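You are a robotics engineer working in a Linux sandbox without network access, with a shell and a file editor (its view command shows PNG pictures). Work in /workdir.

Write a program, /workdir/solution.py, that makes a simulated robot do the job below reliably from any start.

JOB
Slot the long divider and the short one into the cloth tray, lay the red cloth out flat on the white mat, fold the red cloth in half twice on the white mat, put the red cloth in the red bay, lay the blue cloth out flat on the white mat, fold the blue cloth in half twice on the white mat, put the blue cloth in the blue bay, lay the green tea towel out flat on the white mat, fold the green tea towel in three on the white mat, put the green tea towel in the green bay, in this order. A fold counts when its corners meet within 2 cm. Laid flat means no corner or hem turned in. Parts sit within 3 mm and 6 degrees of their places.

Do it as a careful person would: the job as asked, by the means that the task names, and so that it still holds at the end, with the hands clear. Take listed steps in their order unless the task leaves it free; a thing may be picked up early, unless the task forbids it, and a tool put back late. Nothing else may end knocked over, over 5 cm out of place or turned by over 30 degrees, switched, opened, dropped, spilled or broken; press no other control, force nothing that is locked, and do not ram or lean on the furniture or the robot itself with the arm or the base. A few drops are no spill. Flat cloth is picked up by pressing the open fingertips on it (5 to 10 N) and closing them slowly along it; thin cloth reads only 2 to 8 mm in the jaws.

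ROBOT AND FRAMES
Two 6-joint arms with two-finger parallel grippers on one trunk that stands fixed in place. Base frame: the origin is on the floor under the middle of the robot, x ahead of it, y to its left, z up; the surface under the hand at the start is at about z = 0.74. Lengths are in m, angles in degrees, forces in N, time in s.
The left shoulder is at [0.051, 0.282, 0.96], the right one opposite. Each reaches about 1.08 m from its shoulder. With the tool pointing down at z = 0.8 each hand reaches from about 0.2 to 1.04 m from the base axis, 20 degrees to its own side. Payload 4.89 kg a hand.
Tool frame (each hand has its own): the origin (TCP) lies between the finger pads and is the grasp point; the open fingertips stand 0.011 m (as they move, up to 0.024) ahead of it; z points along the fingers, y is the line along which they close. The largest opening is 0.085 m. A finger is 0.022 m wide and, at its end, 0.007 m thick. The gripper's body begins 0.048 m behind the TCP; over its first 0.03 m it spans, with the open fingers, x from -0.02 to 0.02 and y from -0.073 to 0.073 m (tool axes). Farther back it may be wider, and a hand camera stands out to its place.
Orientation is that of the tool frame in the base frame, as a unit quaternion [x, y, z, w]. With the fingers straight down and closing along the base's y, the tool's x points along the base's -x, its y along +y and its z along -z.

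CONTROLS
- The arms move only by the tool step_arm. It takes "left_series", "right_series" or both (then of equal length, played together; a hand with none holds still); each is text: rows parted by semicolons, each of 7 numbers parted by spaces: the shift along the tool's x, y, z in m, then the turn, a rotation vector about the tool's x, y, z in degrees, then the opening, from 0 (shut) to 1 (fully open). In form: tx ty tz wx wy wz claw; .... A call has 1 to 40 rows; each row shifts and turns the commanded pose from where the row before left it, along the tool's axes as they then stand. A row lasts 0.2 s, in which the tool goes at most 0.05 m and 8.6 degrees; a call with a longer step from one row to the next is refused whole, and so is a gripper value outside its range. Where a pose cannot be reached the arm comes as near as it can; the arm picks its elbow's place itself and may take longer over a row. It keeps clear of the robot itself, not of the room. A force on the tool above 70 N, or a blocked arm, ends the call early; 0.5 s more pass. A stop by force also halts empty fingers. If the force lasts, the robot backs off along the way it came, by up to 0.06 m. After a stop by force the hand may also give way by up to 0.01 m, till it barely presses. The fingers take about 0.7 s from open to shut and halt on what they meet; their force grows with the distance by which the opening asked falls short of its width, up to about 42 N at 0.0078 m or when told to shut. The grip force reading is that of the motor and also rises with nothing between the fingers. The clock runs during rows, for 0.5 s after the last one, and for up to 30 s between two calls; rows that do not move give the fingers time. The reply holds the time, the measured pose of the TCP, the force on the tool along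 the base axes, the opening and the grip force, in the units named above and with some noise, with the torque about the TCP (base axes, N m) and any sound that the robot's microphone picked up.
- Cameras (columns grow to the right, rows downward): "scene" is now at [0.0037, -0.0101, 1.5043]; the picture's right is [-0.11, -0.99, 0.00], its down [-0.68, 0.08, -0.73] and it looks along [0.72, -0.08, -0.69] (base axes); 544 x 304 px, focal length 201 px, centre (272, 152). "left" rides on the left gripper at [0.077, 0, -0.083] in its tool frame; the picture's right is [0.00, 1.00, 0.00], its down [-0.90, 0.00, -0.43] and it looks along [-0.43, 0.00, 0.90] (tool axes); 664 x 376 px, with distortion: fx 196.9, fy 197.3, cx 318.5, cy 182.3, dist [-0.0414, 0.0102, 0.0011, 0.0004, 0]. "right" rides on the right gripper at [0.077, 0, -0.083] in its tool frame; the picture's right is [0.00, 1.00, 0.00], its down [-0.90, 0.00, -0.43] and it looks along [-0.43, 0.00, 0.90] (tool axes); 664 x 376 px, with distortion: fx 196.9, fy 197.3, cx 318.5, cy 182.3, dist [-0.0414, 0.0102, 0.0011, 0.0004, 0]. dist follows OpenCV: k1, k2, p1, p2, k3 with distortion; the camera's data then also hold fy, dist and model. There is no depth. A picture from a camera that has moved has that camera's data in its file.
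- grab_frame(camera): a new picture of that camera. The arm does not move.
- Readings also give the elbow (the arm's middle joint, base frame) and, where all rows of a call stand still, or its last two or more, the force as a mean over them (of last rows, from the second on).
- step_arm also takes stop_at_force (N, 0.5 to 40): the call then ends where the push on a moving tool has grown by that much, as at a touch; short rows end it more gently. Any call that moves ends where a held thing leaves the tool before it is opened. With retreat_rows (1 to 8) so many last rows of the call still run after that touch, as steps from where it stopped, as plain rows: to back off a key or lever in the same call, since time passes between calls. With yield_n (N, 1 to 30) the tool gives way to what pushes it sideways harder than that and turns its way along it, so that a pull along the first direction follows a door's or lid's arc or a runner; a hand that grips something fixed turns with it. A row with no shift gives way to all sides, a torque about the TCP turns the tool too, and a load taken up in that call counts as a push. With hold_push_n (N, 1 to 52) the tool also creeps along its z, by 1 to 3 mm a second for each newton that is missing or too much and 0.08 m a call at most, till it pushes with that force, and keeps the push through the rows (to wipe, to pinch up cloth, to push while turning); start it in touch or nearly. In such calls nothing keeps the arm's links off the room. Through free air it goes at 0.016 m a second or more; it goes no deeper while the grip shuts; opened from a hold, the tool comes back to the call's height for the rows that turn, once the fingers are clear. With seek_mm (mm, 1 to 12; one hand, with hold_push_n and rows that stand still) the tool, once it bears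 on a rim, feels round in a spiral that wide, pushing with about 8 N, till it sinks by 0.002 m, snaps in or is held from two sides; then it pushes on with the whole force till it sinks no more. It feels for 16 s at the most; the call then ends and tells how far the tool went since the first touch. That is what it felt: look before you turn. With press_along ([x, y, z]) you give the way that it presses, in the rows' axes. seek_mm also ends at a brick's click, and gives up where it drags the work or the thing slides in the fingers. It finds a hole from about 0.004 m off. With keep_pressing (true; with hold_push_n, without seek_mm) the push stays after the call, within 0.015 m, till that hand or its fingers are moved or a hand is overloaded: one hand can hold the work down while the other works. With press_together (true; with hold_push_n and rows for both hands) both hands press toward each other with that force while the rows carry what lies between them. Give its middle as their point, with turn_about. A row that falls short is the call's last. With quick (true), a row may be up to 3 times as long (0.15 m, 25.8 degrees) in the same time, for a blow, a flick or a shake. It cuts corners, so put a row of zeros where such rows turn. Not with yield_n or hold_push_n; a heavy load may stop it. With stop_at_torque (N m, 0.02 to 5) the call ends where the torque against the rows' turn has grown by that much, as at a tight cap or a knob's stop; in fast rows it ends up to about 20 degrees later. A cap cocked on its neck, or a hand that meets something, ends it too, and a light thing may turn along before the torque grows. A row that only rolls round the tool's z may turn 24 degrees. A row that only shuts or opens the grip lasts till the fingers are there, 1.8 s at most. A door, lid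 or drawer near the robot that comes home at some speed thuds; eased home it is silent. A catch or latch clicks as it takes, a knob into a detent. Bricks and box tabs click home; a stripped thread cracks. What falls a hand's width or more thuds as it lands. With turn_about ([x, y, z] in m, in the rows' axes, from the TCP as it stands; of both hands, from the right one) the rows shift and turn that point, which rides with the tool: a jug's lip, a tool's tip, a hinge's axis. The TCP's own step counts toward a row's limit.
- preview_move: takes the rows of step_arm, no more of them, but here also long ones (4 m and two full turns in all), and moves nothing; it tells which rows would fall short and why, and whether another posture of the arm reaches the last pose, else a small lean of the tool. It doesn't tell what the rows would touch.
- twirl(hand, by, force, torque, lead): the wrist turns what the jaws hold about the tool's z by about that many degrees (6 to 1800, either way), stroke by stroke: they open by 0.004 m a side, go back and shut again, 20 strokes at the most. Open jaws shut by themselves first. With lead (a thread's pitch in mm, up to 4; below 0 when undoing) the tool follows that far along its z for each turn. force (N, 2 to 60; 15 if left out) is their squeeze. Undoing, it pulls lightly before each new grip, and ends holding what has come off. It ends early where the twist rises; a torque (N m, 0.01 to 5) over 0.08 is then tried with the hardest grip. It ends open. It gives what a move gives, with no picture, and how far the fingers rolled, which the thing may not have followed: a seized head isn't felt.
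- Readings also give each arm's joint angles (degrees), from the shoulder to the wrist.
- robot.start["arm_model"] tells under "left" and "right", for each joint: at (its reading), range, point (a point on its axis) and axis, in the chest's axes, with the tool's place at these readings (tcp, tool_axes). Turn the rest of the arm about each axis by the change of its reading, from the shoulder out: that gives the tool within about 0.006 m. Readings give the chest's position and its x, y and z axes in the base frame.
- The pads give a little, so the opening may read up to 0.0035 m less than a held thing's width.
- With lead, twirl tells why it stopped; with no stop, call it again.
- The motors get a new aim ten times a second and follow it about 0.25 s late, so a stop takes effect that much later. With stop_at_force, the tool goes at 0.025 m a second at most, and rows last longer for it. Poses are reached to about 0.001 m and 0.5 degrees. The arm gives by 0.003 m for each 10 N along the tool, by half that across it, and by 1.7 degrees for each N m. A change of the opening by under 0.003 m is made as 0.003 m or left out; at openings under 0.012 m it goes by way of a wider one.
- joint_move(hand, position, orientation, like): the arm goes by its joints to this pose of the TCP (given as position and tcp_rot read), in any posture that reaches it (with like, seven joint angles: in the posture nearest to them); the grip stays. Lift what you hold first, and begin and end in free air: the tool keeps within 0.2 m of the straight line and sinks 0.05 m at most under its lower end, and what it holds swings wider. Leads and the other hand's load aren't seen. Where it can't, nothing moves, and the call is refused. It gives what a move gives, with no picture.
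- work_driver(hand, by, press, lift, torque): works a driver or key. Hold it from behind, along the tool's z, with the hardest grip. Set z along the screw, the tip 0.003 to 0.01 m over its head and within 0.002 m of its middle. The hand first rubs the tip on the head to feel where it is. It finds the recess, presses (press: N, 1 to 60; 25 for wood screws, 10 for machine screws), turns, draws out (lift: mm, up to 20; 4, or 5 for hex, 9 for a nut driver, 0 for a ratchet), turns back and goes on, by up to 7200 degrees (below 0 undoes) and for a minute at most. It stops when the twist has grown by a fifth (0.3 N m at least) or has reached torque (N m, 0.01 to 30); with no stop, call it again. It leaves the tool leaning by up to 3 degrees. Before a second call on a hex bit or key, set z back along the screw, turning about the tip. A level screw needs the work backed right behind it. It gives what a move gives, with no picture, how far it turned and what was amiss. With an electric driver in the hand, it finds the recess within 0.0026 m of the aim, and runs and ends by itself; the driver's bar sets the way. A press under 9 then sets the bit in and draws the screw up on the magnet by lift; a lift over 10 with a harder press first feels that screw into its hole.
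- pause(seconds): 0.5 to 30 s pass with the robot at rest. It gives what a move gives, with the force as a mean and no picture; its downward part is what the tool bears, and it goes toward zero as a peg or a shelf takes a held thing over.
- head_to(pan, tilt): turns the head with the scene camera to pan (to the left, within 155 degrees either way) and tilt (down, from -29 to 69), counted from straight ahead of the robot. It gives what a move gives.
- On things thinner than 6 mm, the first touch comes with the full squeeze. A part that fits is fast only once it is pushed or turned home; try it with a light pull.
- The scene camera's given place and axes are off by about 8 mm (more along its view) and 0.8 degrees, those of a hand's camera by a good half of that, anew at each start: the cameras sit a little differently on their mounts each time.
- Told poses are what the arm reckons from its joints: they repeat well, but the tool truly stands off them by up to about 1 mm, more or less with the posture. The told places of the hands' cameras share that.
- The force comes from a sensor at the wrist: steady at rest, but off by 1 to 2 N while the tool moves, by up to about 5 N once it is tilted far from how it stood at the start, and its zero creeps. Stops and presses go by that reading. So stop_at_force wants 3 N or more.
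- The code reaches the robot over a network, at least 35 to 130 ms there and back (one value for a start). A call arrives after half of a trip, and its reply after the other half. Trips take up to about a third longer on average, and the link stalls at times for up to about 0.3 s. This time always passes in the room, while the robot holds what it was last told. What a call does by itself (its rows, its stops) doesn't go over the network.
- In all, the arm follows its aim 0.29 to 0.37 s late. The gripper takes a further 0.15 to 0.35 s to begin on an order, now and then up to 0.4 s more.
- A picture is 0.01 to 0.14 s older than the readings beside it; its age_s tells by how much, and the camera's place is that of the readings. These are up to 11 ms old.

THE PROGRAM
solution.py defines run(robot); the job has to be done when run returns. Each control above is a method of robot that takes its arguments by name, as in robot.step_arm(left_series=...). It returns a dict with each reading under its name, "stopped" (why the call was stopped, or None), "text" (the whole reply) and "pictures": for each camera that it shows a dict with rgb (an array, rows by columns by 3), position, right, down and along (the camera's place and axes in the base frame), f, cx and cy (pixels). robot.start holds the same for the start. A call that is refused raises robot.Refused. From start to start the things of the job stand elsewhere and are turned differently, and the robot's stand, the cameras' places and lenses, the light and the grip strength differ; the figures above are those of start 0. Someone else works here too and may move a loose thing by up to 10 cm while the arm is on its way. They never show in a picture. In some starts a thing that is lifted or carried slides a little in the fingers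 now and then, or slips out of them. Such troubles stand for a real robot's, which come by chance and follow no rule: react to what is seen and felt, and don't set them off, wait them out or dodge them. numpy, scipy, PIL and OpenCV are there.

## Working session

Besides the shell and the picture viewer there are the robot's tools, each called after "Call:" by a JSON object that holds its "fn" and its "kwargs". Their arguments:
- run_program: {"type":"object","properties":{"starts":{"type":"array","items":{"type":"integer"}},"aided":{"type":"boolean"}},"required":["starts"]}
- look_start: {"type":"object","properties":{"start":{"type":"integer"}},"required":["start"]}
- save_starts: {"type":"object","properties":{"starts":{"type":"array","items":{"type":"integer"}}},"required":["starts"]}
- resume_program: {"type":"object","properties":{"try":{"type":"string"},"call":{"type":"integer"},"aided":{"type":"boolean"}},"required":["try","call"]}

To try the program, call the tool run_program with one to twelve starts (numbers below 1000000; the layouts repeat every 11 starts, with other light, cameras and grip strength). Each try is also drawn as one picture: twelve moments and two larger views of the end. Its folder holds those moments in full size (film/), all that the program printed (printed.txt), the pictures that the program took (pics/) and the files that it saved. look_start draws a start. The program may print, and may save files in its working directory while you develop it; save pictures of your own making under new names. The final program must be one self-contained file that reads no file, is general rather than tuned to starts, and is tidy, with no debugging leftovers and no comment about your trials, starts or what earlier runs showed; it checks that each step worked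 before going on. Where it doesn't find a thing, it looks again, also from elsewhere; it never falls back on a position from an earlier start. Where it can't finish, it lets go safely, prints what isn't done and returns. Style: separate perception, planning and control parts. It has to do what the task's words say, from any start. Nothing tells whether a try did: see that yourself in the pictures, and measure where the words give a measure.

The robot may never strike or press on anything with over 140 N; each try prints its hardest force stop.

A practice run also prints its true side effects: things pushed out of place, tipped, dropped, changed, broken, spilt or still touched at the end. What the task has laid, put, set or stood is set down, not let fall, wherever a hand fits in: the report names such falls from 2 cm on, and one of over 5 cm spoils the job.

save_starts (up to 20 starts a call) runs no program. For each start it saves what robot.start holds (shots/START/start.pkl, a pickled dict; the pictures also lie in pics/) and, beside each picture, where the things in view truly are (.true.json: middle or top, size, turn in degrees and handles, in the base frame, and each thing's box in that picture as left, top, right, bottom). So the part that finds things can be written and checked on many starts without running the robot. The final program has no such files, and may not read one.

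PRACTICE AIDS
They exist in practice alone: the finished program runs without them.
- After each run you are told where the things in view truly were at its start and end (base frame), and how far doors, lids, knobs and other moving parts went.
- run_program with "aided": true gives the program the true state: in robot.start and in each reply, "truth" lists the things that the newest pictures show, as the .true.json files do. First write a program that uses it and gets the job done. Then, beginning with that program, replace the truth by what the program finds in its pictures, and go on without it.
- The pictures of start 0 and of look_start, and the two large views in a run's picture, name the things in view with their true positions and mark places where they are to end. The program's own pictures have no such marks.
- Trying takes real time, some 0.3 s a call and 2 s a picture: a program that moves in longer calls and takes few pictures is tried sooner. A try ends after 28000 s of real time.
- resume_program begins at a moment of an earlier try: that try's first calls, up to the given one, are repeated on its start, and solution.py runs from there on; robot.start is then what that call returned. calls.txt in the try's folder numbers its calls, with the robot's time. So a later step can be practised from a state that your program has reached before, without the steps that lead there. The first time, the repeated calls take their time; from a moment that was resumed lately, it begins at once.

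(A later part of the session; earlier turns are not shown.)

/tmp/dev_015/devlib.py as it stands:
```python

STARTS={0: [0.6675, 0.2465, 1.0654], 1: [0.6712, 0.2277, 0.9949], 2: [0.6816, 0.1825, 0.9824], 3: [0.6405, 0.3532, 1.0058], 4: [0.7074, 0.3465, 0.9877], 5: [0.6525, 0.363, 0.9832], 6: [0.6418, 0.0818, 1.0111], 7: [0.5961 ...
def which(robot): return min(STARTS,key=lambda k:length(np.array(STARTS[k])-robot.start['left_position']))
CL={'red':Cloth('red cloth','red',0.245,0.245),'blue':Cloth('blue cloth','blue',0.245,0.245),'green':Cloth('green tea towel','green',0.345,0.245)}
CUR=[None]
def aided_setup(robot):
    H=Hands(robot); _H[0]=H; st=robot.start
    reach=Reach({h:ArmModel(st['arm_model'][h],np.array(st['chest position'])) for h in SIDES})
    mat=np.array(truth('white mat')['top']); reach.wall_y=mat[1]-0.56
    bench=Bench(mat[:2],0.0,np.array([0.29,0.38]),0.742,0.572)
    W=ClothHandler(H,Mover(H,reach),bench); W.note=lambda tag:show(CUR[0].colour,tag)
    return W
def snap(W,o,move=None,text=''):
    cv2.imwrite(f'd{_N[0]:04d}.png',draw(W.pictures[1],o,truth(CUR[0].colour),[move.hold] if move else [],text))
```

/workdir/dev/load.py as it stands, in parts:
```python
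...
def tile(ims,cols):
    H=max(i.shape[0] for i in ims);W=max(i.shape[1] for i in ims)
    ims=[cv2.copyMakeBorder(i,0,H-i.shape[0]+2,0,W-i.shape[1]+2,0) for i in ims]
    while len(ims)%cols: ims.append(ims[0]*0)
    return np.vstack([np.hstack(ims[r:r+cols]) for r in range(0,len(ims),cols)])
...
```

```bash
cd /workdir; cat dev/dbg.py dev/devlib.py dev/res.sh dev/seq.py dev/ed.py
```

```text
# ---- development only ----
import time, pickle, traceback
np.set_printoptions(precision=3,suppress=True,linewidth=200)
_LOG=[None]; _N=[0]; _T0=time.time(); _H=[None]
def log(*a):
    if _LOG[0] is None: _LOG[0]=open('log.txt','w')
    print(*a,file=_LOG[0],flush=True)
_call0=Hands.call
_ARMS={}
def _gap(H):
    if not _ARMS: _ARMS.update({h:ArmModel(H.robot.start['arm_model'][h],np.array(H.robot.start['chest position'])) for h in SIDES})
    a,b=(_ARMS[h].posture(H.pose(h)) for h in SIDES); d=np.linalg.norm(a.balls[:,None]-b.balls[None],axis=2)-a.radii[:,None]-b.radii[None]
    return f"GAP {d.min():.3f} {tuple(int(i) for i in np.unravel_index(d.argmin(),d.shape))}" if d.min()<0.04 else ''
_EV=[None]
def ev(name_,**k):
    if _EV[0] is None: _EV[0]=open('events.pkl','wb')
    pickle.dump(dict(k,ev=name_,n=_N[0],poses={h:(p.p,p.R) for h,p in _H[0].poses().items()},open={h:_H[0].opening(h) for h in SIDES},truth=_H[0].state.get('truth')),_EV[0]); _EV[0].flush()
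def _call(self,control,**k):
    _H[0]=self
    t=time.time(); c=self.state['clock']; r=_call0(self,control,**k); _N[0]+=1
    s=self.state
    extra=[l for l in r['text'].split('\n') if not l.startswith(('clock','left_','right_','chest','head','left joints','right joints','taken','hardest','stops so'))]
    log(f"[{_N[0]}] {control} {k.get('camera','')} {time.time()-t:.0f}s t={s['clock']}",
        *[f"{h[0]}:{np.array(s[h+'_position'])} o={s[h+'_opening']} F={s[h+'_force']}" for h in SIDES if h+'_series' in k],' | '.join(extra)[:230],_gap(self))
    if control=='grab_frame':
        d=dict(r['pictures'][k['camera']]); rgb=d.pop('rgb')
        cv2.imwrite(f"g{_N[0]:04d}_{k['camera']}.png",rgb[...,::-1])
        m=self.mount.get(k['camera'])
        pickle.dump(dict(cam=d,truth=r.get('truth'),mount=None if m is None else (m.p,m.R),state={a:b for a,b in s.items() if a.startswith(SIDES)}),open(f"g{_N[0]:04d}_{k['camera']}.pkl",'wb'))
    return r
Hands.call=_call
def truth(name):
    for t in _H[0].state.get('truth') or []:
        if t['name'].startswith(name) and 'bay' not in t['name'].replace(name,'') and 'gun' not in t['name']: return t
def show(name,tag=''):
    t=truth(name); ev(tag,colour=name)
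    if t is None: return
    c=np.array(t['own_corners']); log('    *',tag,name,'open',t['lies_open'],c.tolist(),'sides',np.linalg.norm(c-np.roll(c,-1,0),axis=1),'top',t['top_z'])
    return c

import os
CL={c.colour:c for c in CLOTHS}
CUR=[CLOTHS[0]]; VAR={}; CAP=[1e9]
RNG=np.random.default_rng(int.from_bytes(os.urandom(4),'little'))
def pick(*a): return a[int(RNG.integers(len(a)))]
class TimeUp(Exception): pass
def around(cls,name,before=None,after=None):
    f=getattr(cls,name)
    def g(self,*a,**k):
        if before: before(self,*a,**k)
        r=f(self,*a,**k)
        if after: after(self,r,*a,**k)
        return r
    setattr(cls,name,g)
def resumed(robot,src,waiting=None):
    import glob
    H=Hands(robot); _H[0]=H; st=robot.start
    reach=Reach({h:ArmModel(st['arm_model'][h],np.array(st['chest position'])) for h in SIDES})
    for s in SIDES: H.mount[s]=Pose(*pickle.load(open(sorted(glob.glob(f'/workdir/runs/{src}/g*_{s}.pkl'))[-1],'rb'))['mount'])
    my=[-.08,-.13,-.18,-.08,-.03,-.08,-.28,-.08,-.03,-.38,-.08][int(src.split('start')[1])%11]
    reach.wall_y=my-0.56; bench=Bench(np.array([0.74,my]),0.0,np.array([0.29,0.38]),0.742,0.572); M=Mover(H,reach)
    W=ClothHandler(H,M,bench,Tray(M,bench))
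    if waiting: W.waiting=[CL[c] for c in waiting]
    return W
_SEEN=[None,None]
def picture(W,o,text,marks=(),lines=(),half=0.22):
    g=Grid(o.centre,half,0.001); pic=W.pictures[-1]; im=pic.sample(pic.rgb,g.points(0.745)); im=(255*(np.clip(im,0,255)/255)**0.75).astype(np.uint8)[...,::-1].copy()
    P=lambda q:tuple(int(v) for v in g.to_pixels(q)); t=truth(CUR[0].name)
    cv2.polylines(im,[g.to_pixels(o.points).astype(np.int32)],True,(0,255,255),1)
    if t:
        for q in t['own_corners']: cv2.circle(im,P(q),3,(0,255,0),-1)
    for q in marks: cv2.circle(im,P(q),9,(255,200,0),2)
    for a,b in lines: cv2.arrowedLine(im,P(a),P(b),(255,255,255),2,tipLength=0.15)
    text=f"{_N[0]} {t['lies_open'] if t else ''}/{CUR[0].openness(o):.2f} {text}"
    cv2.putText(im,text,(3,im.shape[0]-8),0,0.75,(0,0,0),4); cv2.putText(im,text,(3,im.shape[0]-8),0,0.75,(255,255,255),2)
    cv2.imwrite(f'd{_N[0]:04d}.png',im)
def mm(v): return np.round(np.asarray(v)*1000).astype(int).tolist()
def gaps():
    t=truth(CUR[0].name)
    if not t: return ''
    c=np.array(t['own_corners']); return f"true {mm(side_lengths(c))} z {mm(c[:,2]-0.742)} top {mm(t['top_z']-0.742)}"
def _found(W,o,cloth,layers=1):
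    _SEEN[:]=[W,o]; CUR[0]=cloth; t=truth(cloth.name); ev('view',colour=cloth.colour,area=cloth.openness(o),points=o.points[::3])
    log('  VIEW',cloth.colour,t and t['lies_open'],f'{cloth.openness(o):.2f}','at',mm(o.centre-W.bench.mat),'box',mm(side_lengths(long_side_first(o.box()))[:2]),round(wrap(long_bearing(o.box()),180)),gaps(),f'T{time.time()-_T0:.0f}')
    picture(W,o,'')
    if time.time()-_T0>CAP[0]: raise TimeUp
around(ClothHandler,'find',after=_found)
_tp=[0]
def _planned(S,step,o,others):
    W=_SEEN[0]; fl=find_flaws(o,S.cloth.size) if S.history[-1]>NEARLY_FLAT else []; ft=[(f.kind[0],round(bearing(f.outward)),mm(f.depth)) for f in fl]; dt=f'{time.process_time()-_tp[0]:.1f}s'
    if isinstance(step,Move):
        h=step.hold; sp=step.course.fall[-1].spin; dr=round(bearing(step.course.fall[-1].middle-step.course.fall[-2].middle)); flip=abs(wrap(bearing(h.outward)+sp-dr))>90
        pn={0.015:'',0.03:'top',0.028:'deep',0.026:''}[h.pinch.inset]; VAR.update(rel=pick('plain','unpinch'))
        text=f"{h.kind[0]}{pn} {h.promise:.2f} d{dr}{'F'*flip} s{sp:.0f}"; picture(W,o,text,h.places)
        ev('plan',what='lift',kind=h.kind,places=h.places,pinch=pn,draw=dr,spin=sp,flip=flip,var=dict(VAR),flaws=ft,colour=S.cloth.colour)
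        log('  PLAN lift',text,'cost',round(step.cost,2),'span',mm(step.rig.span),'pitch',[round(length(yaw_and_tilt(p.R)[1])) for p in step.rig.spots.values()],VAR,'stale',S.stale,ft,dt)
    elif isinstance(step,Comb):
        a=step.spots[step.sweeper].p; picture(W,o,f'comb {step.press}',[step.spots[other_side(step.sweeper)].p],[(a,a+step.stroke)])
        ev('plan',what='comb',press=step.press,flaws=ft,dir=round(bearing(step.stroke)),colour=S.cloth.colour); log('  PLAN comb',step.press,round(bearing(step.stroke)),ft,dt)
    elif isinstance(step,Slide):
        what='overhang' if min(p.p[0] for p in step.poses[1:])<step.poses[-1].p[0]-0.03 else 'shift'
        picture(W,o,f'{what} {step.spin:.0f}',[step.poses[0].p]); ev('plan',what=what,flaws=ft,spin=step.spin,colour=S.cloth.colour); log('  PLAN',what,round(step.spin),ft,dt)
    else: picture(W,o,'FLAT'); ev('flat',colour=S.cloth.colour); log('  FLAT',S.cloth.colour,len(S.history),ft)
around(Spreading,'next_step',lambda *a:_tp.__setitem__(0,time.process_time()),_planned)
def _pinched(K,ok,move,pin=None):
    ev('pinch',ok=ok,kind=move.hold.kind); log('    pinch',move.hold.kind,{s[0]:round(K.hands.opening(s)*1000,1) for s in move.rig.spots},'' if ok else 'MISSED')
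around(ClothHands,'pinch',after=_pinched)
around(ClothHands,'stretch',after=lambda K,rig,move,widest:log('    stretch',mm([move.rig.span,rig.span,widest.span]),{s[0]:round(K.hands.opening(s)*1000,1) for s in SIDES}))
around(ClothHands,'follow',after=lambda K,r,path,speed:(r and K.holding(path[0])) or log('    LOST',{s[0]:round(K.hands.opening(s)*1000,1) for s in path[0]}))
def _course(tag):
    def f(K,move,pin=None):
        W,o=_SEEN; last=move.course.fall[-1]
        log('  PLAN',tag if not pin else 'part',move.hold.kind,list(move.rig.spots),'cost',round(move.cost,2),'pitch',[round(length(yaw_and_tilt(p.R)[1])) for p in move.rig.spots.values()],'end',last.middle,round(last.spin),mm(np.array(last.tilt)/1000))
        ev('plan',what=tag if not pin else 'part',colour=CUR[0].colour)
        if tag=='fold' or pin: picture(W,o,tag if not pin else 'part',list(move.hold.places)+[p.p for p in (pin or {}).values()],[(move.hold.middle,last.middle)])
    return f
around(ClothHands,'drape',_course('fold')); around(ClothHands,'carry',_course('stow'))
def _bay(W,o,cloth):
    ev('bay',colour=cloth.colour); b=W.tray.bay(cloth.colour); t=truth('cloth tray')
    if o: picture(W,o,'bay'); log('  BAY',cloth.colour,lies_in_bay(o,cloth,b),'at',mm(o.centre-b.p[:2]),'box',mm(side_lengths(long_side_first(o.box()))[:2]),round(wrap(long_bearing(o.box()),90)),f'area {o.area/np.prod(cloth.sizes[-1]):.2f}',gaps(),'tray err',t and mm(W.tray.pose.p[:2]-t['centre'][:2]))
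    else: log('  BAY none')
around(ClothHandler,'look_into_bay',after=_bay)
around(ClothHandler,'regroup',lambda W,s:log('  SETBACK',s))
around(ClothHandler,'put_away',after=lambda W,r,c:log('  DONE',c.colour,W.rounds,f'T{time.time()-_T0:.0f}'))
around(DividerHandler,'slot',after=lambda P,r,D:log('  DONE',D.name,truth(D.name) and (truth(D.name)['centre'],truth(D.name)['yaw']),f'T{time.time()-_T0:.0f}'))
DividerHandler.note=lambda self,tag,D,pose,*rest:tag in('setback','tray moved') and log('  DIV',tag,D.name,*rest)
_run0=run
def run(robot):
    try: _run0(robot)
    except Exception: log(traceback.format_exc())
    log('real',time.time()-_T0)
#!/bin/bash
# shows the newest run's log and tiles its drawn pictures
cd /workdir; r=$(ls -d runs/* | sort | tail -1); echo $r; grep -v "^\[" $r/log.txt | cut -c1-${1:-230}; grep "^\[" $r/log.txt | grep -i "stopped\|out of\|short" | cut -c1-260 | head
python3 - $r <<'P'
exec(open('/workdir/dev/load.py').read())
ims=[cv2.imread(f) for f in sorted(glob.glob(sys.argv[1]+'/d*.png'))]
cv2.imwrite('/tmp/a.png',tile(ims,min(4,len(ims))))
P
# seq.py RUN SIZE COLS start:first:last ...   (drawn rounds)
import sys
exec(open('/workdir/dev/load.py').read())
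run,size,cols=sys.argv[1],int(sys.argv[2]),int(sys.argv[3]); ims=[]
for a in sys.argv[4:]:
    s,i,j=map(int,a.split(':'))
    row=[cv2.resize(cv2.imread(f),(size,size),interpolation=cv2.INTER_AREA) for f in sorted(glob.glob(f'/workdir/runs/{run}_start{s}/d*.png'))[i:j]]
    ims+=row+[row[0]*0]*(-len(row)%cols)
cv2.imwrite('/workdir/v/a.png',tile(ims,cols))
def sub(f,a,b,n=1):
    f=f if '/' in f else '/workdir/dev/'+f
    s=open(f).read(); assert s.count(a)>=1,(f,a); assert n==0 or s.count(a)==1,('many',f,a); open(f,'w').write(s.replace(a,b))
```

Call:
{"fn": "resume_program", "kwargs": {"try": "012_start1", "call": 53, "aided": true}}

```text
start 1: the program ran to its end; ended at 659 s after 405 calls; force stops 0; side effects: red cloth on the floor; green cloth on the floor; picture: runs/022_start1/film.png
truly, at the start (base frame, m): long divider middle [1.021, 0.113, 0.771], turned -82.0 degrees; short divider middle [0.978, 0.106, 0.771], turned -82.0 degrees; red cloth middle [0.719, 0.118, 0.759], its own corners [[0.671, 0.212, 0.747], [0.681, 0.101, 0.744], [0.679, 0.032, 0.743], [0.71, 0.114, 0.79]], 24% lying open; white mat top [0.74, -0.13, 0.742], turned -90.0 degrees; red bay top [0.692, -0.42, 0.744], turned -90.0 degrees; blue cloth middle [0.812, 0.142, 0.76], its own corners [[0.848, 0.126, 0.741], [0.782, 0.069, 0.741], [0.808, 0.177, 0.77], [0.82, 0.241, 0.741]], 23% lying open; blue bay top [0.692, -0.58, 0.744], turned -90.0 degrees; green tea towel middle [0.673, 0.311, 0.755], its own corners [[0.715, 0.423, 0.741], [0.723, 0.301, 0.741], [0.711, 0.246, 0.741], [0.576, 0.334, 0.741]], 32% lying open; green bay top [0.851, -0.5, 0.744], turned -90.0 degrees; red tape gun middle [0.764, 0.504, 0.769], turned 10.0 degrees; divider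 stand middle [0.999, 0.11, 0.751], turned -82.0 degrees
truly, at the end (base frame, m): long divider middle [1.021, 0.113, 0.771], turned -82.0 degrees; short divider middle [0.978, 0.106, 0.771], turned -82.0 degrees; red cloth middle [0.516, -0.124, 0.023], its own corners [[0.52, -0.108, 0.035], [0.51, -0.254, 0.001], [0.396, -0.124, 0.001], [0.54, 0.018, 0.002]], 58% lying open; white mat top [0.74, -0.13, 0.742], turned -90.0 degrees; red bay top [0.692, -0.42, 0.744], turned -90.0 degrees; blue cloth middle [0.811, 0.142, 0.759], its own corners [[0.848, 0.126, 0.741], [0.782, 0.069, 0.741], [0.808, 0.177, 0.768], [0.822, 0.243, 0.741]], 24% lying open; blue bay top [0.692, -0.58, 0.744], turned -90.0 degrees; green tea towel middle [0.562, -0.116, 0.02], its own corners [[0.577, -0.062, 0.001], [0.512, -0.127, 0.003], [0.48, -0.07, 0.004], [0.603, -0.183, 0.001]], 18% lying open; green bay top [0.851, -0.5, 0.744], turned -90.0 degrees; cloth tray middle [0.77, -0.5, 0.757], turned -90.0 degrees; red tape gun middle [0.764, 0.504, 0.769], turned 10.0 degrees
truly, parts that move: brown carton right wall turns from 90 (shut) to 0 (open) degrees: 2 at the start, 2 to 2 on the way, 2 at the end; brown carton right bottom flap turns from 90 (shut) to 0 (open) degrees: -0 at the start, -0 to -0 on the way, -0 at the end; brown carton back wall turns from 90 (shut) to 0 (open) degrees: 178 at the start, 178 to 178 on the way, 178 at the end; brown carton back bottom flap turns from 90 (shut) to 0 (open) degrees: 0 at the start, 0 to 0 on the way, 0 at the end; brown carton back top flap turns from 90 (shut) to 0 (open) degrees: 0 at the start, 0 to 0 on the way, 0 at the end; brown carton right top flap turns from 90 (shut) to 0 (open) degrees: -0 at the start, -0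 to -0 on the way, -0 at the end
```

```bash
cd /workdir; dev/res.sh 260
```

```text
runs/022_start1
  VIEW red 0.42 0.38 at [-13, 33] box [344, 119] -79 true [205, 172, 231, 135] z [5, 1, 13, 2] top 25 T127
{'blue cloth': np.False_, 'green tea towel': True} {'name': 'green tea towel', 'centre': [0.677, 0.219, 0.748], 'corners': [[0.721, 0.376, 0.741], [0.553, 0.132, 0.728], [0.718, 0.066, 0.752], [0.741, 0.39, 0.741]], 'top_z': 0.783, 'own_corners': [[0.741, 0.39
  PLAN part corner ['left'] cost 0.0 pitch [0] end [0.713 0.31 ] 0 [0, 0]
    pinch corner {'l': 3.6} 
  VIEW red 0.42 0.38 at [-20, 54] box [334, 114] -89 true [198, 169, 229, 116] z [8, 1, 12, 9] top 30 T178
{'blue cloth': np.False_, 'green tea towel': True} {'name': 'green tea towel', 'centre': [0.685, 0.217, 0.75], 'corners': [[0.72, 0.38, 0.741], [0.567, 0.112, 0.742], [0.73, 0.073, 0.743], [0.74, 0.393, 0.741]], 'top_z': 0.785, 'own_corners': [[0.74, 0.393, 0.
  PLAN part corner ['left'] cost 0.0 pitch [0] end [0.719 0.311] 0 [0, 0]
    pinch corner {'l': 6.7} 
  VIEW red 0.42 0.38 at [-41, 204] box [338, 125] 67 true [223, 188, 145, 231] z [29, 1, 11, 45] top 45 T238
{'blue cloth': np.False_, 'green tea towel': True} {'name': 'green tea towel', 'centre': [0.698, 0.288, 0.756], 'corners': [[0.735, 0.412, 0.741], [0.584, 0.25, 0.742], [0.657, 0.172, 0.748], [0.772, 0.308, 0.752]], 'top_z': 0.808, 'own_corners': [[0.735, 0.41
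  PLAN part corner ['left'] cost 0.0 pitch [0] end [0.659 0.332] 0 [0, 0]
    pinch corner {'l': 2.1} 
  VIEW red 0.42 0.38 at [-43, 205] box [335, 126] 68 true [222, 187, 144, 229] z [23, 1, 11, 45] top 45 T297
  VIEW red 0.42 0.38 at [-46, 205] box [331, 126] 68 true [222, 187, 144, 229] z [23, 1, 11, 45] top 45 T303
  PLAN lift h 0.42 d0 s50 cost 0.22 span 153 pitch [0, 10] {'rel': 'unpinch'} stale 0 [] 0.4s
    pinch hem {'r': 2.7, 'l': 2.3} 
    stretch [153, 225, 225] {'l': 2.1, 'r': 2.7}
  BAY red False at [1, 1] box [109, 40] -1 area 0.29 true [150, 173, 202, 132] z [-707, -741, -741, -740] top -675 tray err [0, 0]
  SETBACK the red cloth was not found
  BAY red False at [1, 0] box [110, 40] -1 area 0.29 true [150, 173, 202, 132] z [-707, -741, -741, -740] top -675 tray err [0, 0]
  SETBACK the red cloth was not found
  BAY red False at [1, 0] box [109, 41] -1 area 0.30 true [150, 173, 202, 132] z [-707, -741, -741, -740] top -675 tray err [0, 0]
  SETBACK the red cloth was not found
  BAY red False at [1, 1] box [109, 41] -1 area 0.30 true [150, 173, 202, 132] z [-707, -741, -741, -740] top -675 tray err [0, 0]
  SETBACK the red cloth was not found
  BAY red False at [1, 0] box [109, 41] -1 area 0.30 true [150, 173, 202, 132] z [-707, -741, -741, -740] top -675 tray err [0, 0]
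  SETBACK the red cloth was not found
  BAY red False at [1, 1] box [109, 41] -1 area 0.30 true [150, 173, 202, 132] z [-707, -741, -741, -740] top -675 tray err [0, 0]
  SETBACK the red cloth was not found
  BAY red False at [1, 1] box [109, 41] -1 area 0.30 true [150, 173, 202, 132] z [-707, -741, -741, -740] top -675 tray err [0, 0]
  SETBACK the red cloth was not found
  BAY red False at [1, 0] box [109, 41] -1 area 0.30 true [150, 173, 202, 132] z [-707, -741, -741, -740] top -675 tray err [0, 0]
  SETBACK the red cloth was not found
  BAY red False at [1, 0] box [110, 40] -2 area 0.29 true [150, 173, 202, 132] z [-707, -741, -741, -740] top -675 tray err [0, 0]
  SETBACK the red cloth was not found
  BAY red False at [1, 1] box [109, 40] -1 area 0.29 true [150, 173, 202, 132] z [-707, -741, -741, -740] top -675 tray err [0, 0]
  SETBACK the red cloth was not found
  BAY red False at [1, 0] box [109, 40] -1 area 0.29 true [150, 173, 202, 132] z [-707, -741, -741, -740] top -675 tray err [0, 0]
  SETBACK the red cloth was not found
  BAY red False at [1, 0] box [109, 40] -1 area 0.29 true [150, 173, 202, 132] z [-707, -741, -741, -740] top -675 tray err [0, 0]
  SETBACK the red cloth was not found
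  BAY red False at [1, 0] box [109, 40] -1 area 0.29 true [150, 173, 202, 132] z [-707, -741, -741, -740] top -675 tray err [0, 0]
  SETBACK the red cloth was not found
  BAY red False at [1, 0] box [109, 40] -1 area 0.30 true [150, 173, 202, 132] z [-707, -741, -741, -740] top -675 tray err [0, 0]
  SETBACK the red cloth was not found
  BAY red False at [1, 0] box [110, 40] -1 area 0.30 true [150, 173, 202, 132] z [-707, -741, -741, -740] top -675 tray err [0, 0]
  SETBACK the red cloth was not found
  BAY red False at [1, 1] box [109, 41] -1 area 0.30 true [150, 173, 202, 132] z [-707, -741, -741, -740] top -675 tray err [0, 0]
  SETBACK the red cloth was not found
  BAY red False at [1, 1] box [109, 41] -1 area 0.30 true [150, 173, 202, 132] z [-707, -741, -741, -740] top -675 tray err [0, 0]
  SETBACK the red cloth was not found
  BAY red False at [1, 1] box [109, 41] -1 area 0.30 true [150, 173, 202, 132] z [-707, -741, -741, -740] top -675 tray err [0, 0]
  SETBACK the red cloth was not found
  BAY red False at [1, 0] box [109, 40] -1 area 0.29 true [150, 173, 202, 132] z [-707, -741, -741, -740] top -675 tray err [0, 0]
  SETBACK the red cloth was not found
  BAY red False at [1, 0] box [109, 40] 0 area 0.29 true [150, 173, 202, 132] z [-707, -741, -741, -740] top -675 tray err [0, 0]
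  SETBACK the red cloth was not found
Traceback (most recent call last):
  File "solution.py", line 2662, in run
    W.put_away(C)
    ~~~~~~~~~~^^^
  File "solution.py", line 2554, in g
    r=f(self,*a,**k)
  File "solution.py", line 2469, in put_away
    raise troubles[-1]
  File "solution.py", line 2461, in put_away
    outline, crease = self.spread(cloth), None
                      ~~~~~~~~~~~^^^^^^^
  File "solution.py", line 2373, in spread
    outline = self.find(cloth)
  File "solution.py", line 2554, in g
    r=f(self,*a,**k)
  File "solution.py", line 2350, in find
    raise Setback(f"the {cloth.name} was not found")
<run_path>.Setback: the red cloth was not found

real 967.8971719741821
[8] step_arm  13s t=116.5 l:[0.712 0.236 0.901] o=0.0008 F=[-1.2, 0.1, 0.2] stopped in row 9 (left hand): the held thing left the tool; the commanded pose is now the measured one 
```

View /workdir/runs/022_start1/film.png

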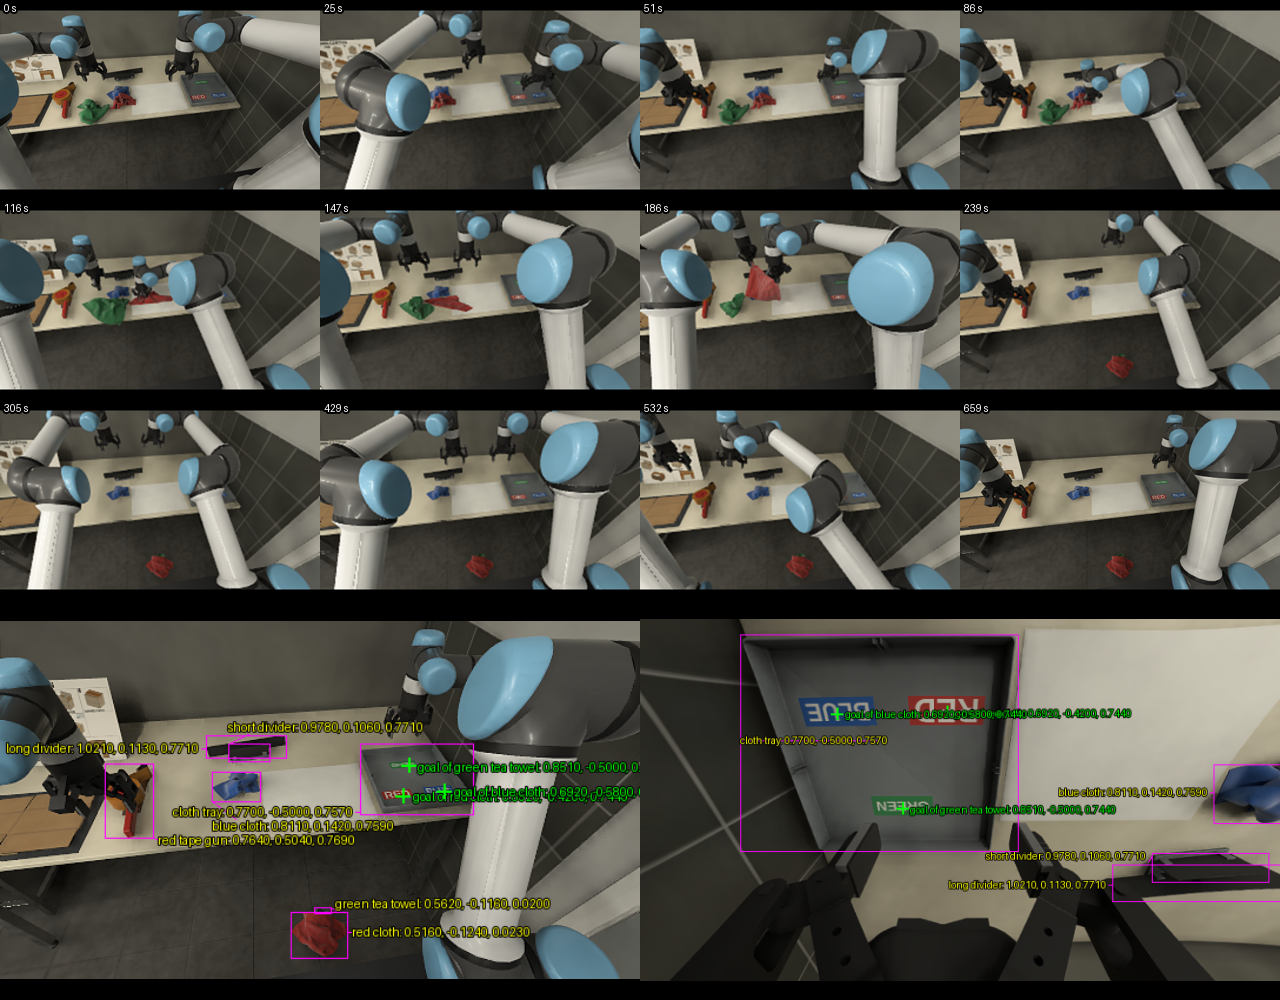

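```bash
cd /workdir; sed -n 1,52p runs/022_start1/log.txt | cut -c1-260; ls runs/022_start1 | head -40; cat dev/load.py
```

```text
[1] step_arm  1s t=102.7 l:[0.74  0.005 1.032] o=0.0853 F=[-1.2, 0.1, -0.5] r:[ 0.741 -0.265  1.032] o=0.0853 F=[-0.8, 0.5, 0.0]  
[2] grab_frame left 1s t=102.7  
[3] grab_frame right 1s t=102.7  
  VIEW red 0.42 0.38 at [-13, 33] box [344, 119] -79 true [205, 172, 231, 135] z [5, 1, 13, 2] top 25 T127
{'blue cloth': np.False_, 'green tea towel': True} {'name': 'green tea towel', 'centre': [0.677, 0.219, 0.748], 'corners': [[0.721, 0.376, 0.741], [0.553, 0.132, 0.728], [0.718, 0.066, 0.752], [0.741, 0.39, 0.741]], 'top_z': 0.783, 'own_corners': [[0.741, 0.39
  PLAN part corner ['left'] cost 0.0 pitch [0] end [0.713 0.31 ] 0 [0, 0]
[4] step_arm  6s t=107.9 l:[0.713 0.112 0.775] o=0.038 F=[-0.9, 0.6, 0.2] r:[ 0.727 -0.017  0.778] o=0.0389 F=[-1.3, 0.2, 0.8]  GAP 0.032 (12, 12)
[5] step_arm  5s t=109.6 l:[0.712 0.111 0.765] o=0.0384 F=[-0.6, 0.3, 3.2] r:[ 0.728 -0.018  0.767] o=0.0389 F=[-0.3, 0.6, 2.5]  GAP 0.033 (12, 12)
[6] step_arm  2s t=110.5 r:[ 0.728 -0.018  0.766] o=0.0393 F=[-2.4, -0.2, 8.8]  GAP 0.032 (12, 12)
[7] step_arm  8s t=113.2 l:[0.711 0.111 0.766] o=0.0036 F=[-0.2, 0.7, 3.2]  GAP 0.033 (12, 12)
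    pinch corner {'l': 3.6} 
[8] step_arm  13s t=116.5 l:[0.712 0.236 0.901] o=0.0008 F=[-1.2, 0.1, 0.2] stopped in row 9 (left hand): the held thing left the tool; the commanded pose is now the measured one 
[9] step_arm  6s t=118.8 l:[0.713 0.31  0.81 ] o=0.0008 F=[-0.6, -0.3, 0.6]  
[10] step_arm  6s t=121.5 l:[0.713 0.31  0.871] o=0.034 F=[-1.3, 0.4, -0.7] r:[ 0.729 -0.018  0.826] o=0.0344 F=[-0.2, 0.3, -0.2]  
[11] step_arm  2s t=125.0 l:[0.726 0.038 1.032] o=0.0853 F=[-0.2, 0.2, -0.6] r:[ 0.727 -0.232  1.032] o=0.0853 F=[-0.1, 0.0, 0.7]  
[12] grab_frame left 1s t=125.0  
[13] grab_frame right 1s t=125.0  
  VIEW red 0.42 0.38 at [-20, 54] box [334, 114] -89 true [198, 169, 229, 116] z [8, 1, 12, 9] top 30 T178
{'blue cloth': np.False_, 'green tea towel': True} {'name': 'green tea towel', 'centre': [0.685, 0.217, 0.75], 'corners': [[0.72, 0.38, 0.741], [0.567, 0.112, 0.742], [0.73, 0.073, 0.743], [0.74, 0.393, 0.741]], 'top_z': 0.785, 'own_corners': [[0.74, 0.393, 0.
  PLAN part corner ['left'] cost 0.0 pitch [0] end [0.719 0.311] 0 [0, 0]
[14] step_arm  7s t=130.2 l:[0.723 0.123 0.775] o=0.038 F=[-1.4, 0.7, 0.5] r:[ 0.743 -0.006  0.778] o=0.0384 F=[-0.4, -0.3, 0.6]  GAP 0.035 (12, 12)
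[15] step_arm  5s t=131.9 l:[0.724 0.124 0.765] o=0.0384 F=[-1.8, 1.0, 5.5] r:[ 0.744 -0.005  0.768] o=0.0384 F=[-0.7, -0.4, 3.7]  GAP 0.034 (12, 12)
[16] step_arm  3s t=132.8 r:[ 0.744 -0.004  0.767] o=0.0389 F=[-1.9, -0.7, 9.3]  GAP 0.033 (12, 12)
[17] step_arm  10s t=135.5 l:[0.724 0.124 0.767] o=0.0067 F=[-0.6, -0.5, 2.3]  GAP 0.035 (12, 12)
    pinch corner {'l': 6.7} 
[18] step_arm  17s t=139.4 l:[0.718 0.31  0.81 ] o=0.0023 F=[-0.3, -0.3, -0.8]  
[19] step_arm  7s t=141.7 l:[0.718 0.31  0.871] o=0.0344 F=[-0.6, 0.5, 0.1] r:[ 0.743 -0.004  0.823] o=0.0336 F=[-0.9, 0.1, 0.2]  
[20] step_arm  4s t=145.2 l:[0.72  0.058 1.032] o=0.0853 F=[-0.6, 0.1, 0.1] r:[ 0.72  -0.211  1.032] o=0.0853 F=[-1.1, -0.2, 0.4]  
[21] grab_frame left 1s t=145.2  
[22] grab_frame right 1s t=145.2  
[23] step_arm  2s t=147.5 l:[0.702 0.208 1.032] o=0.0853 F=[-0.9, 0.6, -0.2] r:[ 0.702 -0.062  1.032] o=0.0853 F=[-0.8, 0.4, 0.2]  
[24] grab_frame left 1s t=147.5  
[25] grab_frame right 1s t=147.5  
  VIEW red 0.42 0.38 at [-41, 204] box [338, 125] 67 true [223, 188, 145, 231] z [29, 1, 11, 45] top 45 T238
{'blue cloth': np.False_, 'green tea towel': True} {'name': 'green tea towel', 'centre': [0.698, 0.288, 0.756], 'corners': [[0.735, 0.412, 0.741], [0.584, 0.25, 0.742], [0.657, 0.172, 0.748], [0.772, 0.308, 0.752]], 'top_z': 0.808, 'own_corners': [[0.735, 0.41
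  PLAN part corner ['left'] cost 0.0 pitch [0] end [0.659 0.332] 0 [0, 0]
[26] step_arm  6s t=152.7 l:[0.662 0.202 0.775] o=0.038 F=[-0.6, -0.2, -0.1] r:[0.674 0.071 0.778] o=0.0384 F=[-0.3, 0.6, 0.8]  GAP 0.036 (12, 12)
[27] step_arm  5s t=154.4 l:[0.663 0.202 0.764] o=0.038 F=[-0.9, 0.4, 2.9] r:[0.674 0.071 0.767] o=0.0389 F=[-0.9, -0.4, 0.8]  GAP 0.035 (12, 12)
[28] step_arm  5s t=156.1 l:[0.663 0.202 0.764] o=0.038 F=[-0.9, 0.4, 2.9] r:[0.674 0.071 0.766] o=0.0389 F=[-0.6, -0.4, 2.0]  GAP 0.035 (12, 12)
[29] step_arm  4s t=157.0 r:[0.674 0.072 0.766] o=0.0393 F=[-0.3, -0.4, 8.7]  GAP 0.034 (12, 12)
[30] step_arm  9s t=159.7 l:[0.663 0.202 0.766] o=0.0021 F=[-0.4, 0.2, 0.5]  GAP 0.035 (12, 12)
    pinch corner {'l': 2.1} 
[31] step_arm  14s t=163.2 l:[0.659 0.333 0.81 ] o=0.0021 F=[-0.8, 0.0, 0.0]  
[32] step_arm  6s t=165.7 l:[0.659 0.332 0.87 ] o=0.034 F=[-1.1, -0.2, -0.8] r:[0.673 0.072 0.822] o=0.034 F=[-0.2, 0.3, 0.3]  
[33] step_arm  4s t=169.2 l:[0.699 0.21  1.032] o=0.0848 F=[-0.9, 0.1, -0.6] r:[ 0.699 -0.061  1.032] o=0.0853 F=[-0.3, 0.2, 0.1]  
[34] grab_frame left 2s t=169.2  
[35] grab_frame right 2s t=169.2  
  VIEW red 0.42 0.38 at [-43, 205] box [335, 126] 68 true [222, 187, 144, 229] z [23, 1, 11, 45] top 45 T297
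[36] step_arm  3s t=171.7 l:[0.74  0.325 1.032] o=0.0848 F=[-1.2, 1.1, -0.1] r:[0.739 0.055 1.032] o=0.0853 F=[-0.5, 0.0, 0.3]  
[37] grab_frame left 1s t=171.7  
[38] grab_frame right 1s t=171.7  
  VIEW red 0.42 0.38 at [-46, 205] box [331, 126] 68 true [222, 187, 144, 229] z [23, 1, 11, 45] top 45 T303
calls.txt
d0003.png
d0013.png
d0025.png
d0035.png
d0038.png
d0063.png
d0081.png
d0099.png
d0117.png
d0135.png
d0153.png
d0171.png
d0189.png
d0207.png
d0225.png
d0243.png
d0261.png
d0279.png
d0297.png
d0315.png
d0333.png
d0351.png
d0369.png
d0387.png
d0405.png
events.pkl
film
film.png
g0002_left.pkl
g0002_left.png
g0003_right.pkl
g0003_right.png
g0012_left.pkl
g0012_left.png
g0013_right.pkl
g0013_right.png
g0021_left.pkl
g0021_left.png
g0022_right.pkl
import sys, os, pickle, json, glob
PARTS=sorted(glob.glob('/workdir/dev/p[0-9]*.py'))
for f in PARTS: exec(compile(open(f).read(),f,'exec'))
np.set_printoptions(precision=3,suppress=True,linewidth=200)
def start(i): return pickle.load(open(f'/workdir/shots/{i}/start.pkl','rb'))
def shot(path,mount=True):
    path=path.rsplit('.',1)[0]
    d=pickle.load(open(path+'.pkl','rb')); d['cam']['rgb']=cv2.imread(path+'.png')[...,::-1].copy()
    p=Picture(d['cam'],Pose(*d['mount']) if mount and d.get('mount') is not None else None); p.truth={t['name']:t for t in d['truth'] or []}; p.state=d['state']; p.name=path
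    return p
def tile(ims,cols):
    H=max(i.shape[0] for i in ims);W=max(i.shape[1] for i in ims)
    ims=[cv2.copyMakeBorder(i,0,H-i.shape[0]+2,0,W-i.shape[1]+2,0) for i in ims]
    while len(ims)%cols: ims.append(ims[0]*0)
    return np.vstack([np.hstack(ims[r:r+cols]) for r in range(0,len(ims),cols)])
def truths(i):
    T={}
    for f in glob.glob(f'/workdir/shots/{i}/pics/*.true.json'):
        d=json.load(open(f)); d=d if isinstance(d,list) else d.get('things',d)
        for t in d: T[t['name']]=t
    return T
def reach_of(i):
    st=start(i); r=Reach({h:ArmModel(st['arm_model'][h],np.array(st['chest position'])) for h in SIDES}); r.wall_y=truths(i)['white mat']['top'][1]-0.56; return r
def events(path):
    out=[]
    with open(path+'/events.pkl','rb') as f:
        try:
            while True:
                e=pickle.load(f); e['T']={t['name']:t for t in e['truth'] or []}; out.append(e)
        except EOFError: pass
    return out
NAMES={'red':'red cloth','blue':'blue cloth','green':'green tea towel'}
def own(e,c=None): return np.array(e['T'][NAMES[c or e['colour']]]['own_corners'])
def opn(e,c=None): return e['T'][NAMES[c or e['colour']]]['lies_open']
def topz(e,c=None): return e['T'][NAMES[c or e['colour']]]['top_z']
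def runs(r): return sorted(glob.glob(f'/workdir/runs/{r}_start*'),key=lambda p:int(p.split('start')[1]))
def dataset(*names):
    D=sum((pickle.load(open(f'/workdir/sets/{n}.pkl','rb')) for n in names),[])
    for d in D:
        g=Grid(d['centre'],0.3,0.001); d['o']=Outline(np.unpackbits(d['mask']).reshape(600,600)>0,g,d['whole'])
        d['C']=next(c for c in CLOTHS if c.colour==d['colour'])
    return D
def planner_for(my):
    r=reach_of(0); r.wall_y=my-0.56; return ClothPlanner(r,Bench(np.array([0.74,my]),0.0,np.array([0.29,0.38]),0.742,0.572))
def rect(c,sx,sy,yaw=0): return np.asarray(c)+(np.array([[1,1],[-1,1],[-1,-1],[1,-1]])*[sx/2,sy/2])@turn(UP,yaw)[:2,:2].T
def outline_of(poly):
    g=Grid(poly.mean(0),0.3,0.001); m=np.zeros((600,600),np.uint8); cv2.fillPoly(m,[np.round(g.to_pixels(poly)).astype(np.int32)],1); return Outline(m>0,g,True)
```

```bash
cd /workdir; python3 - <<'P'
exec(open('/workdir/dev/load.py').read())
fs=sorted(glob.glob('runs/022_start1/g*_left.png'))[:4]
ims=[cv2.resize(cv2.imread(f)[20:260,130:530],None,fx=2,fy=2,interpolation=cv2.INTER_CUBIC) for f in fs]
ims=[(255*(i/255)**0.7).astype(np.uint8) for i in ims]
cv2.imwrite('/workdir/v/a.png',tile(ims,2))
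P
```

```text
(no output)
```

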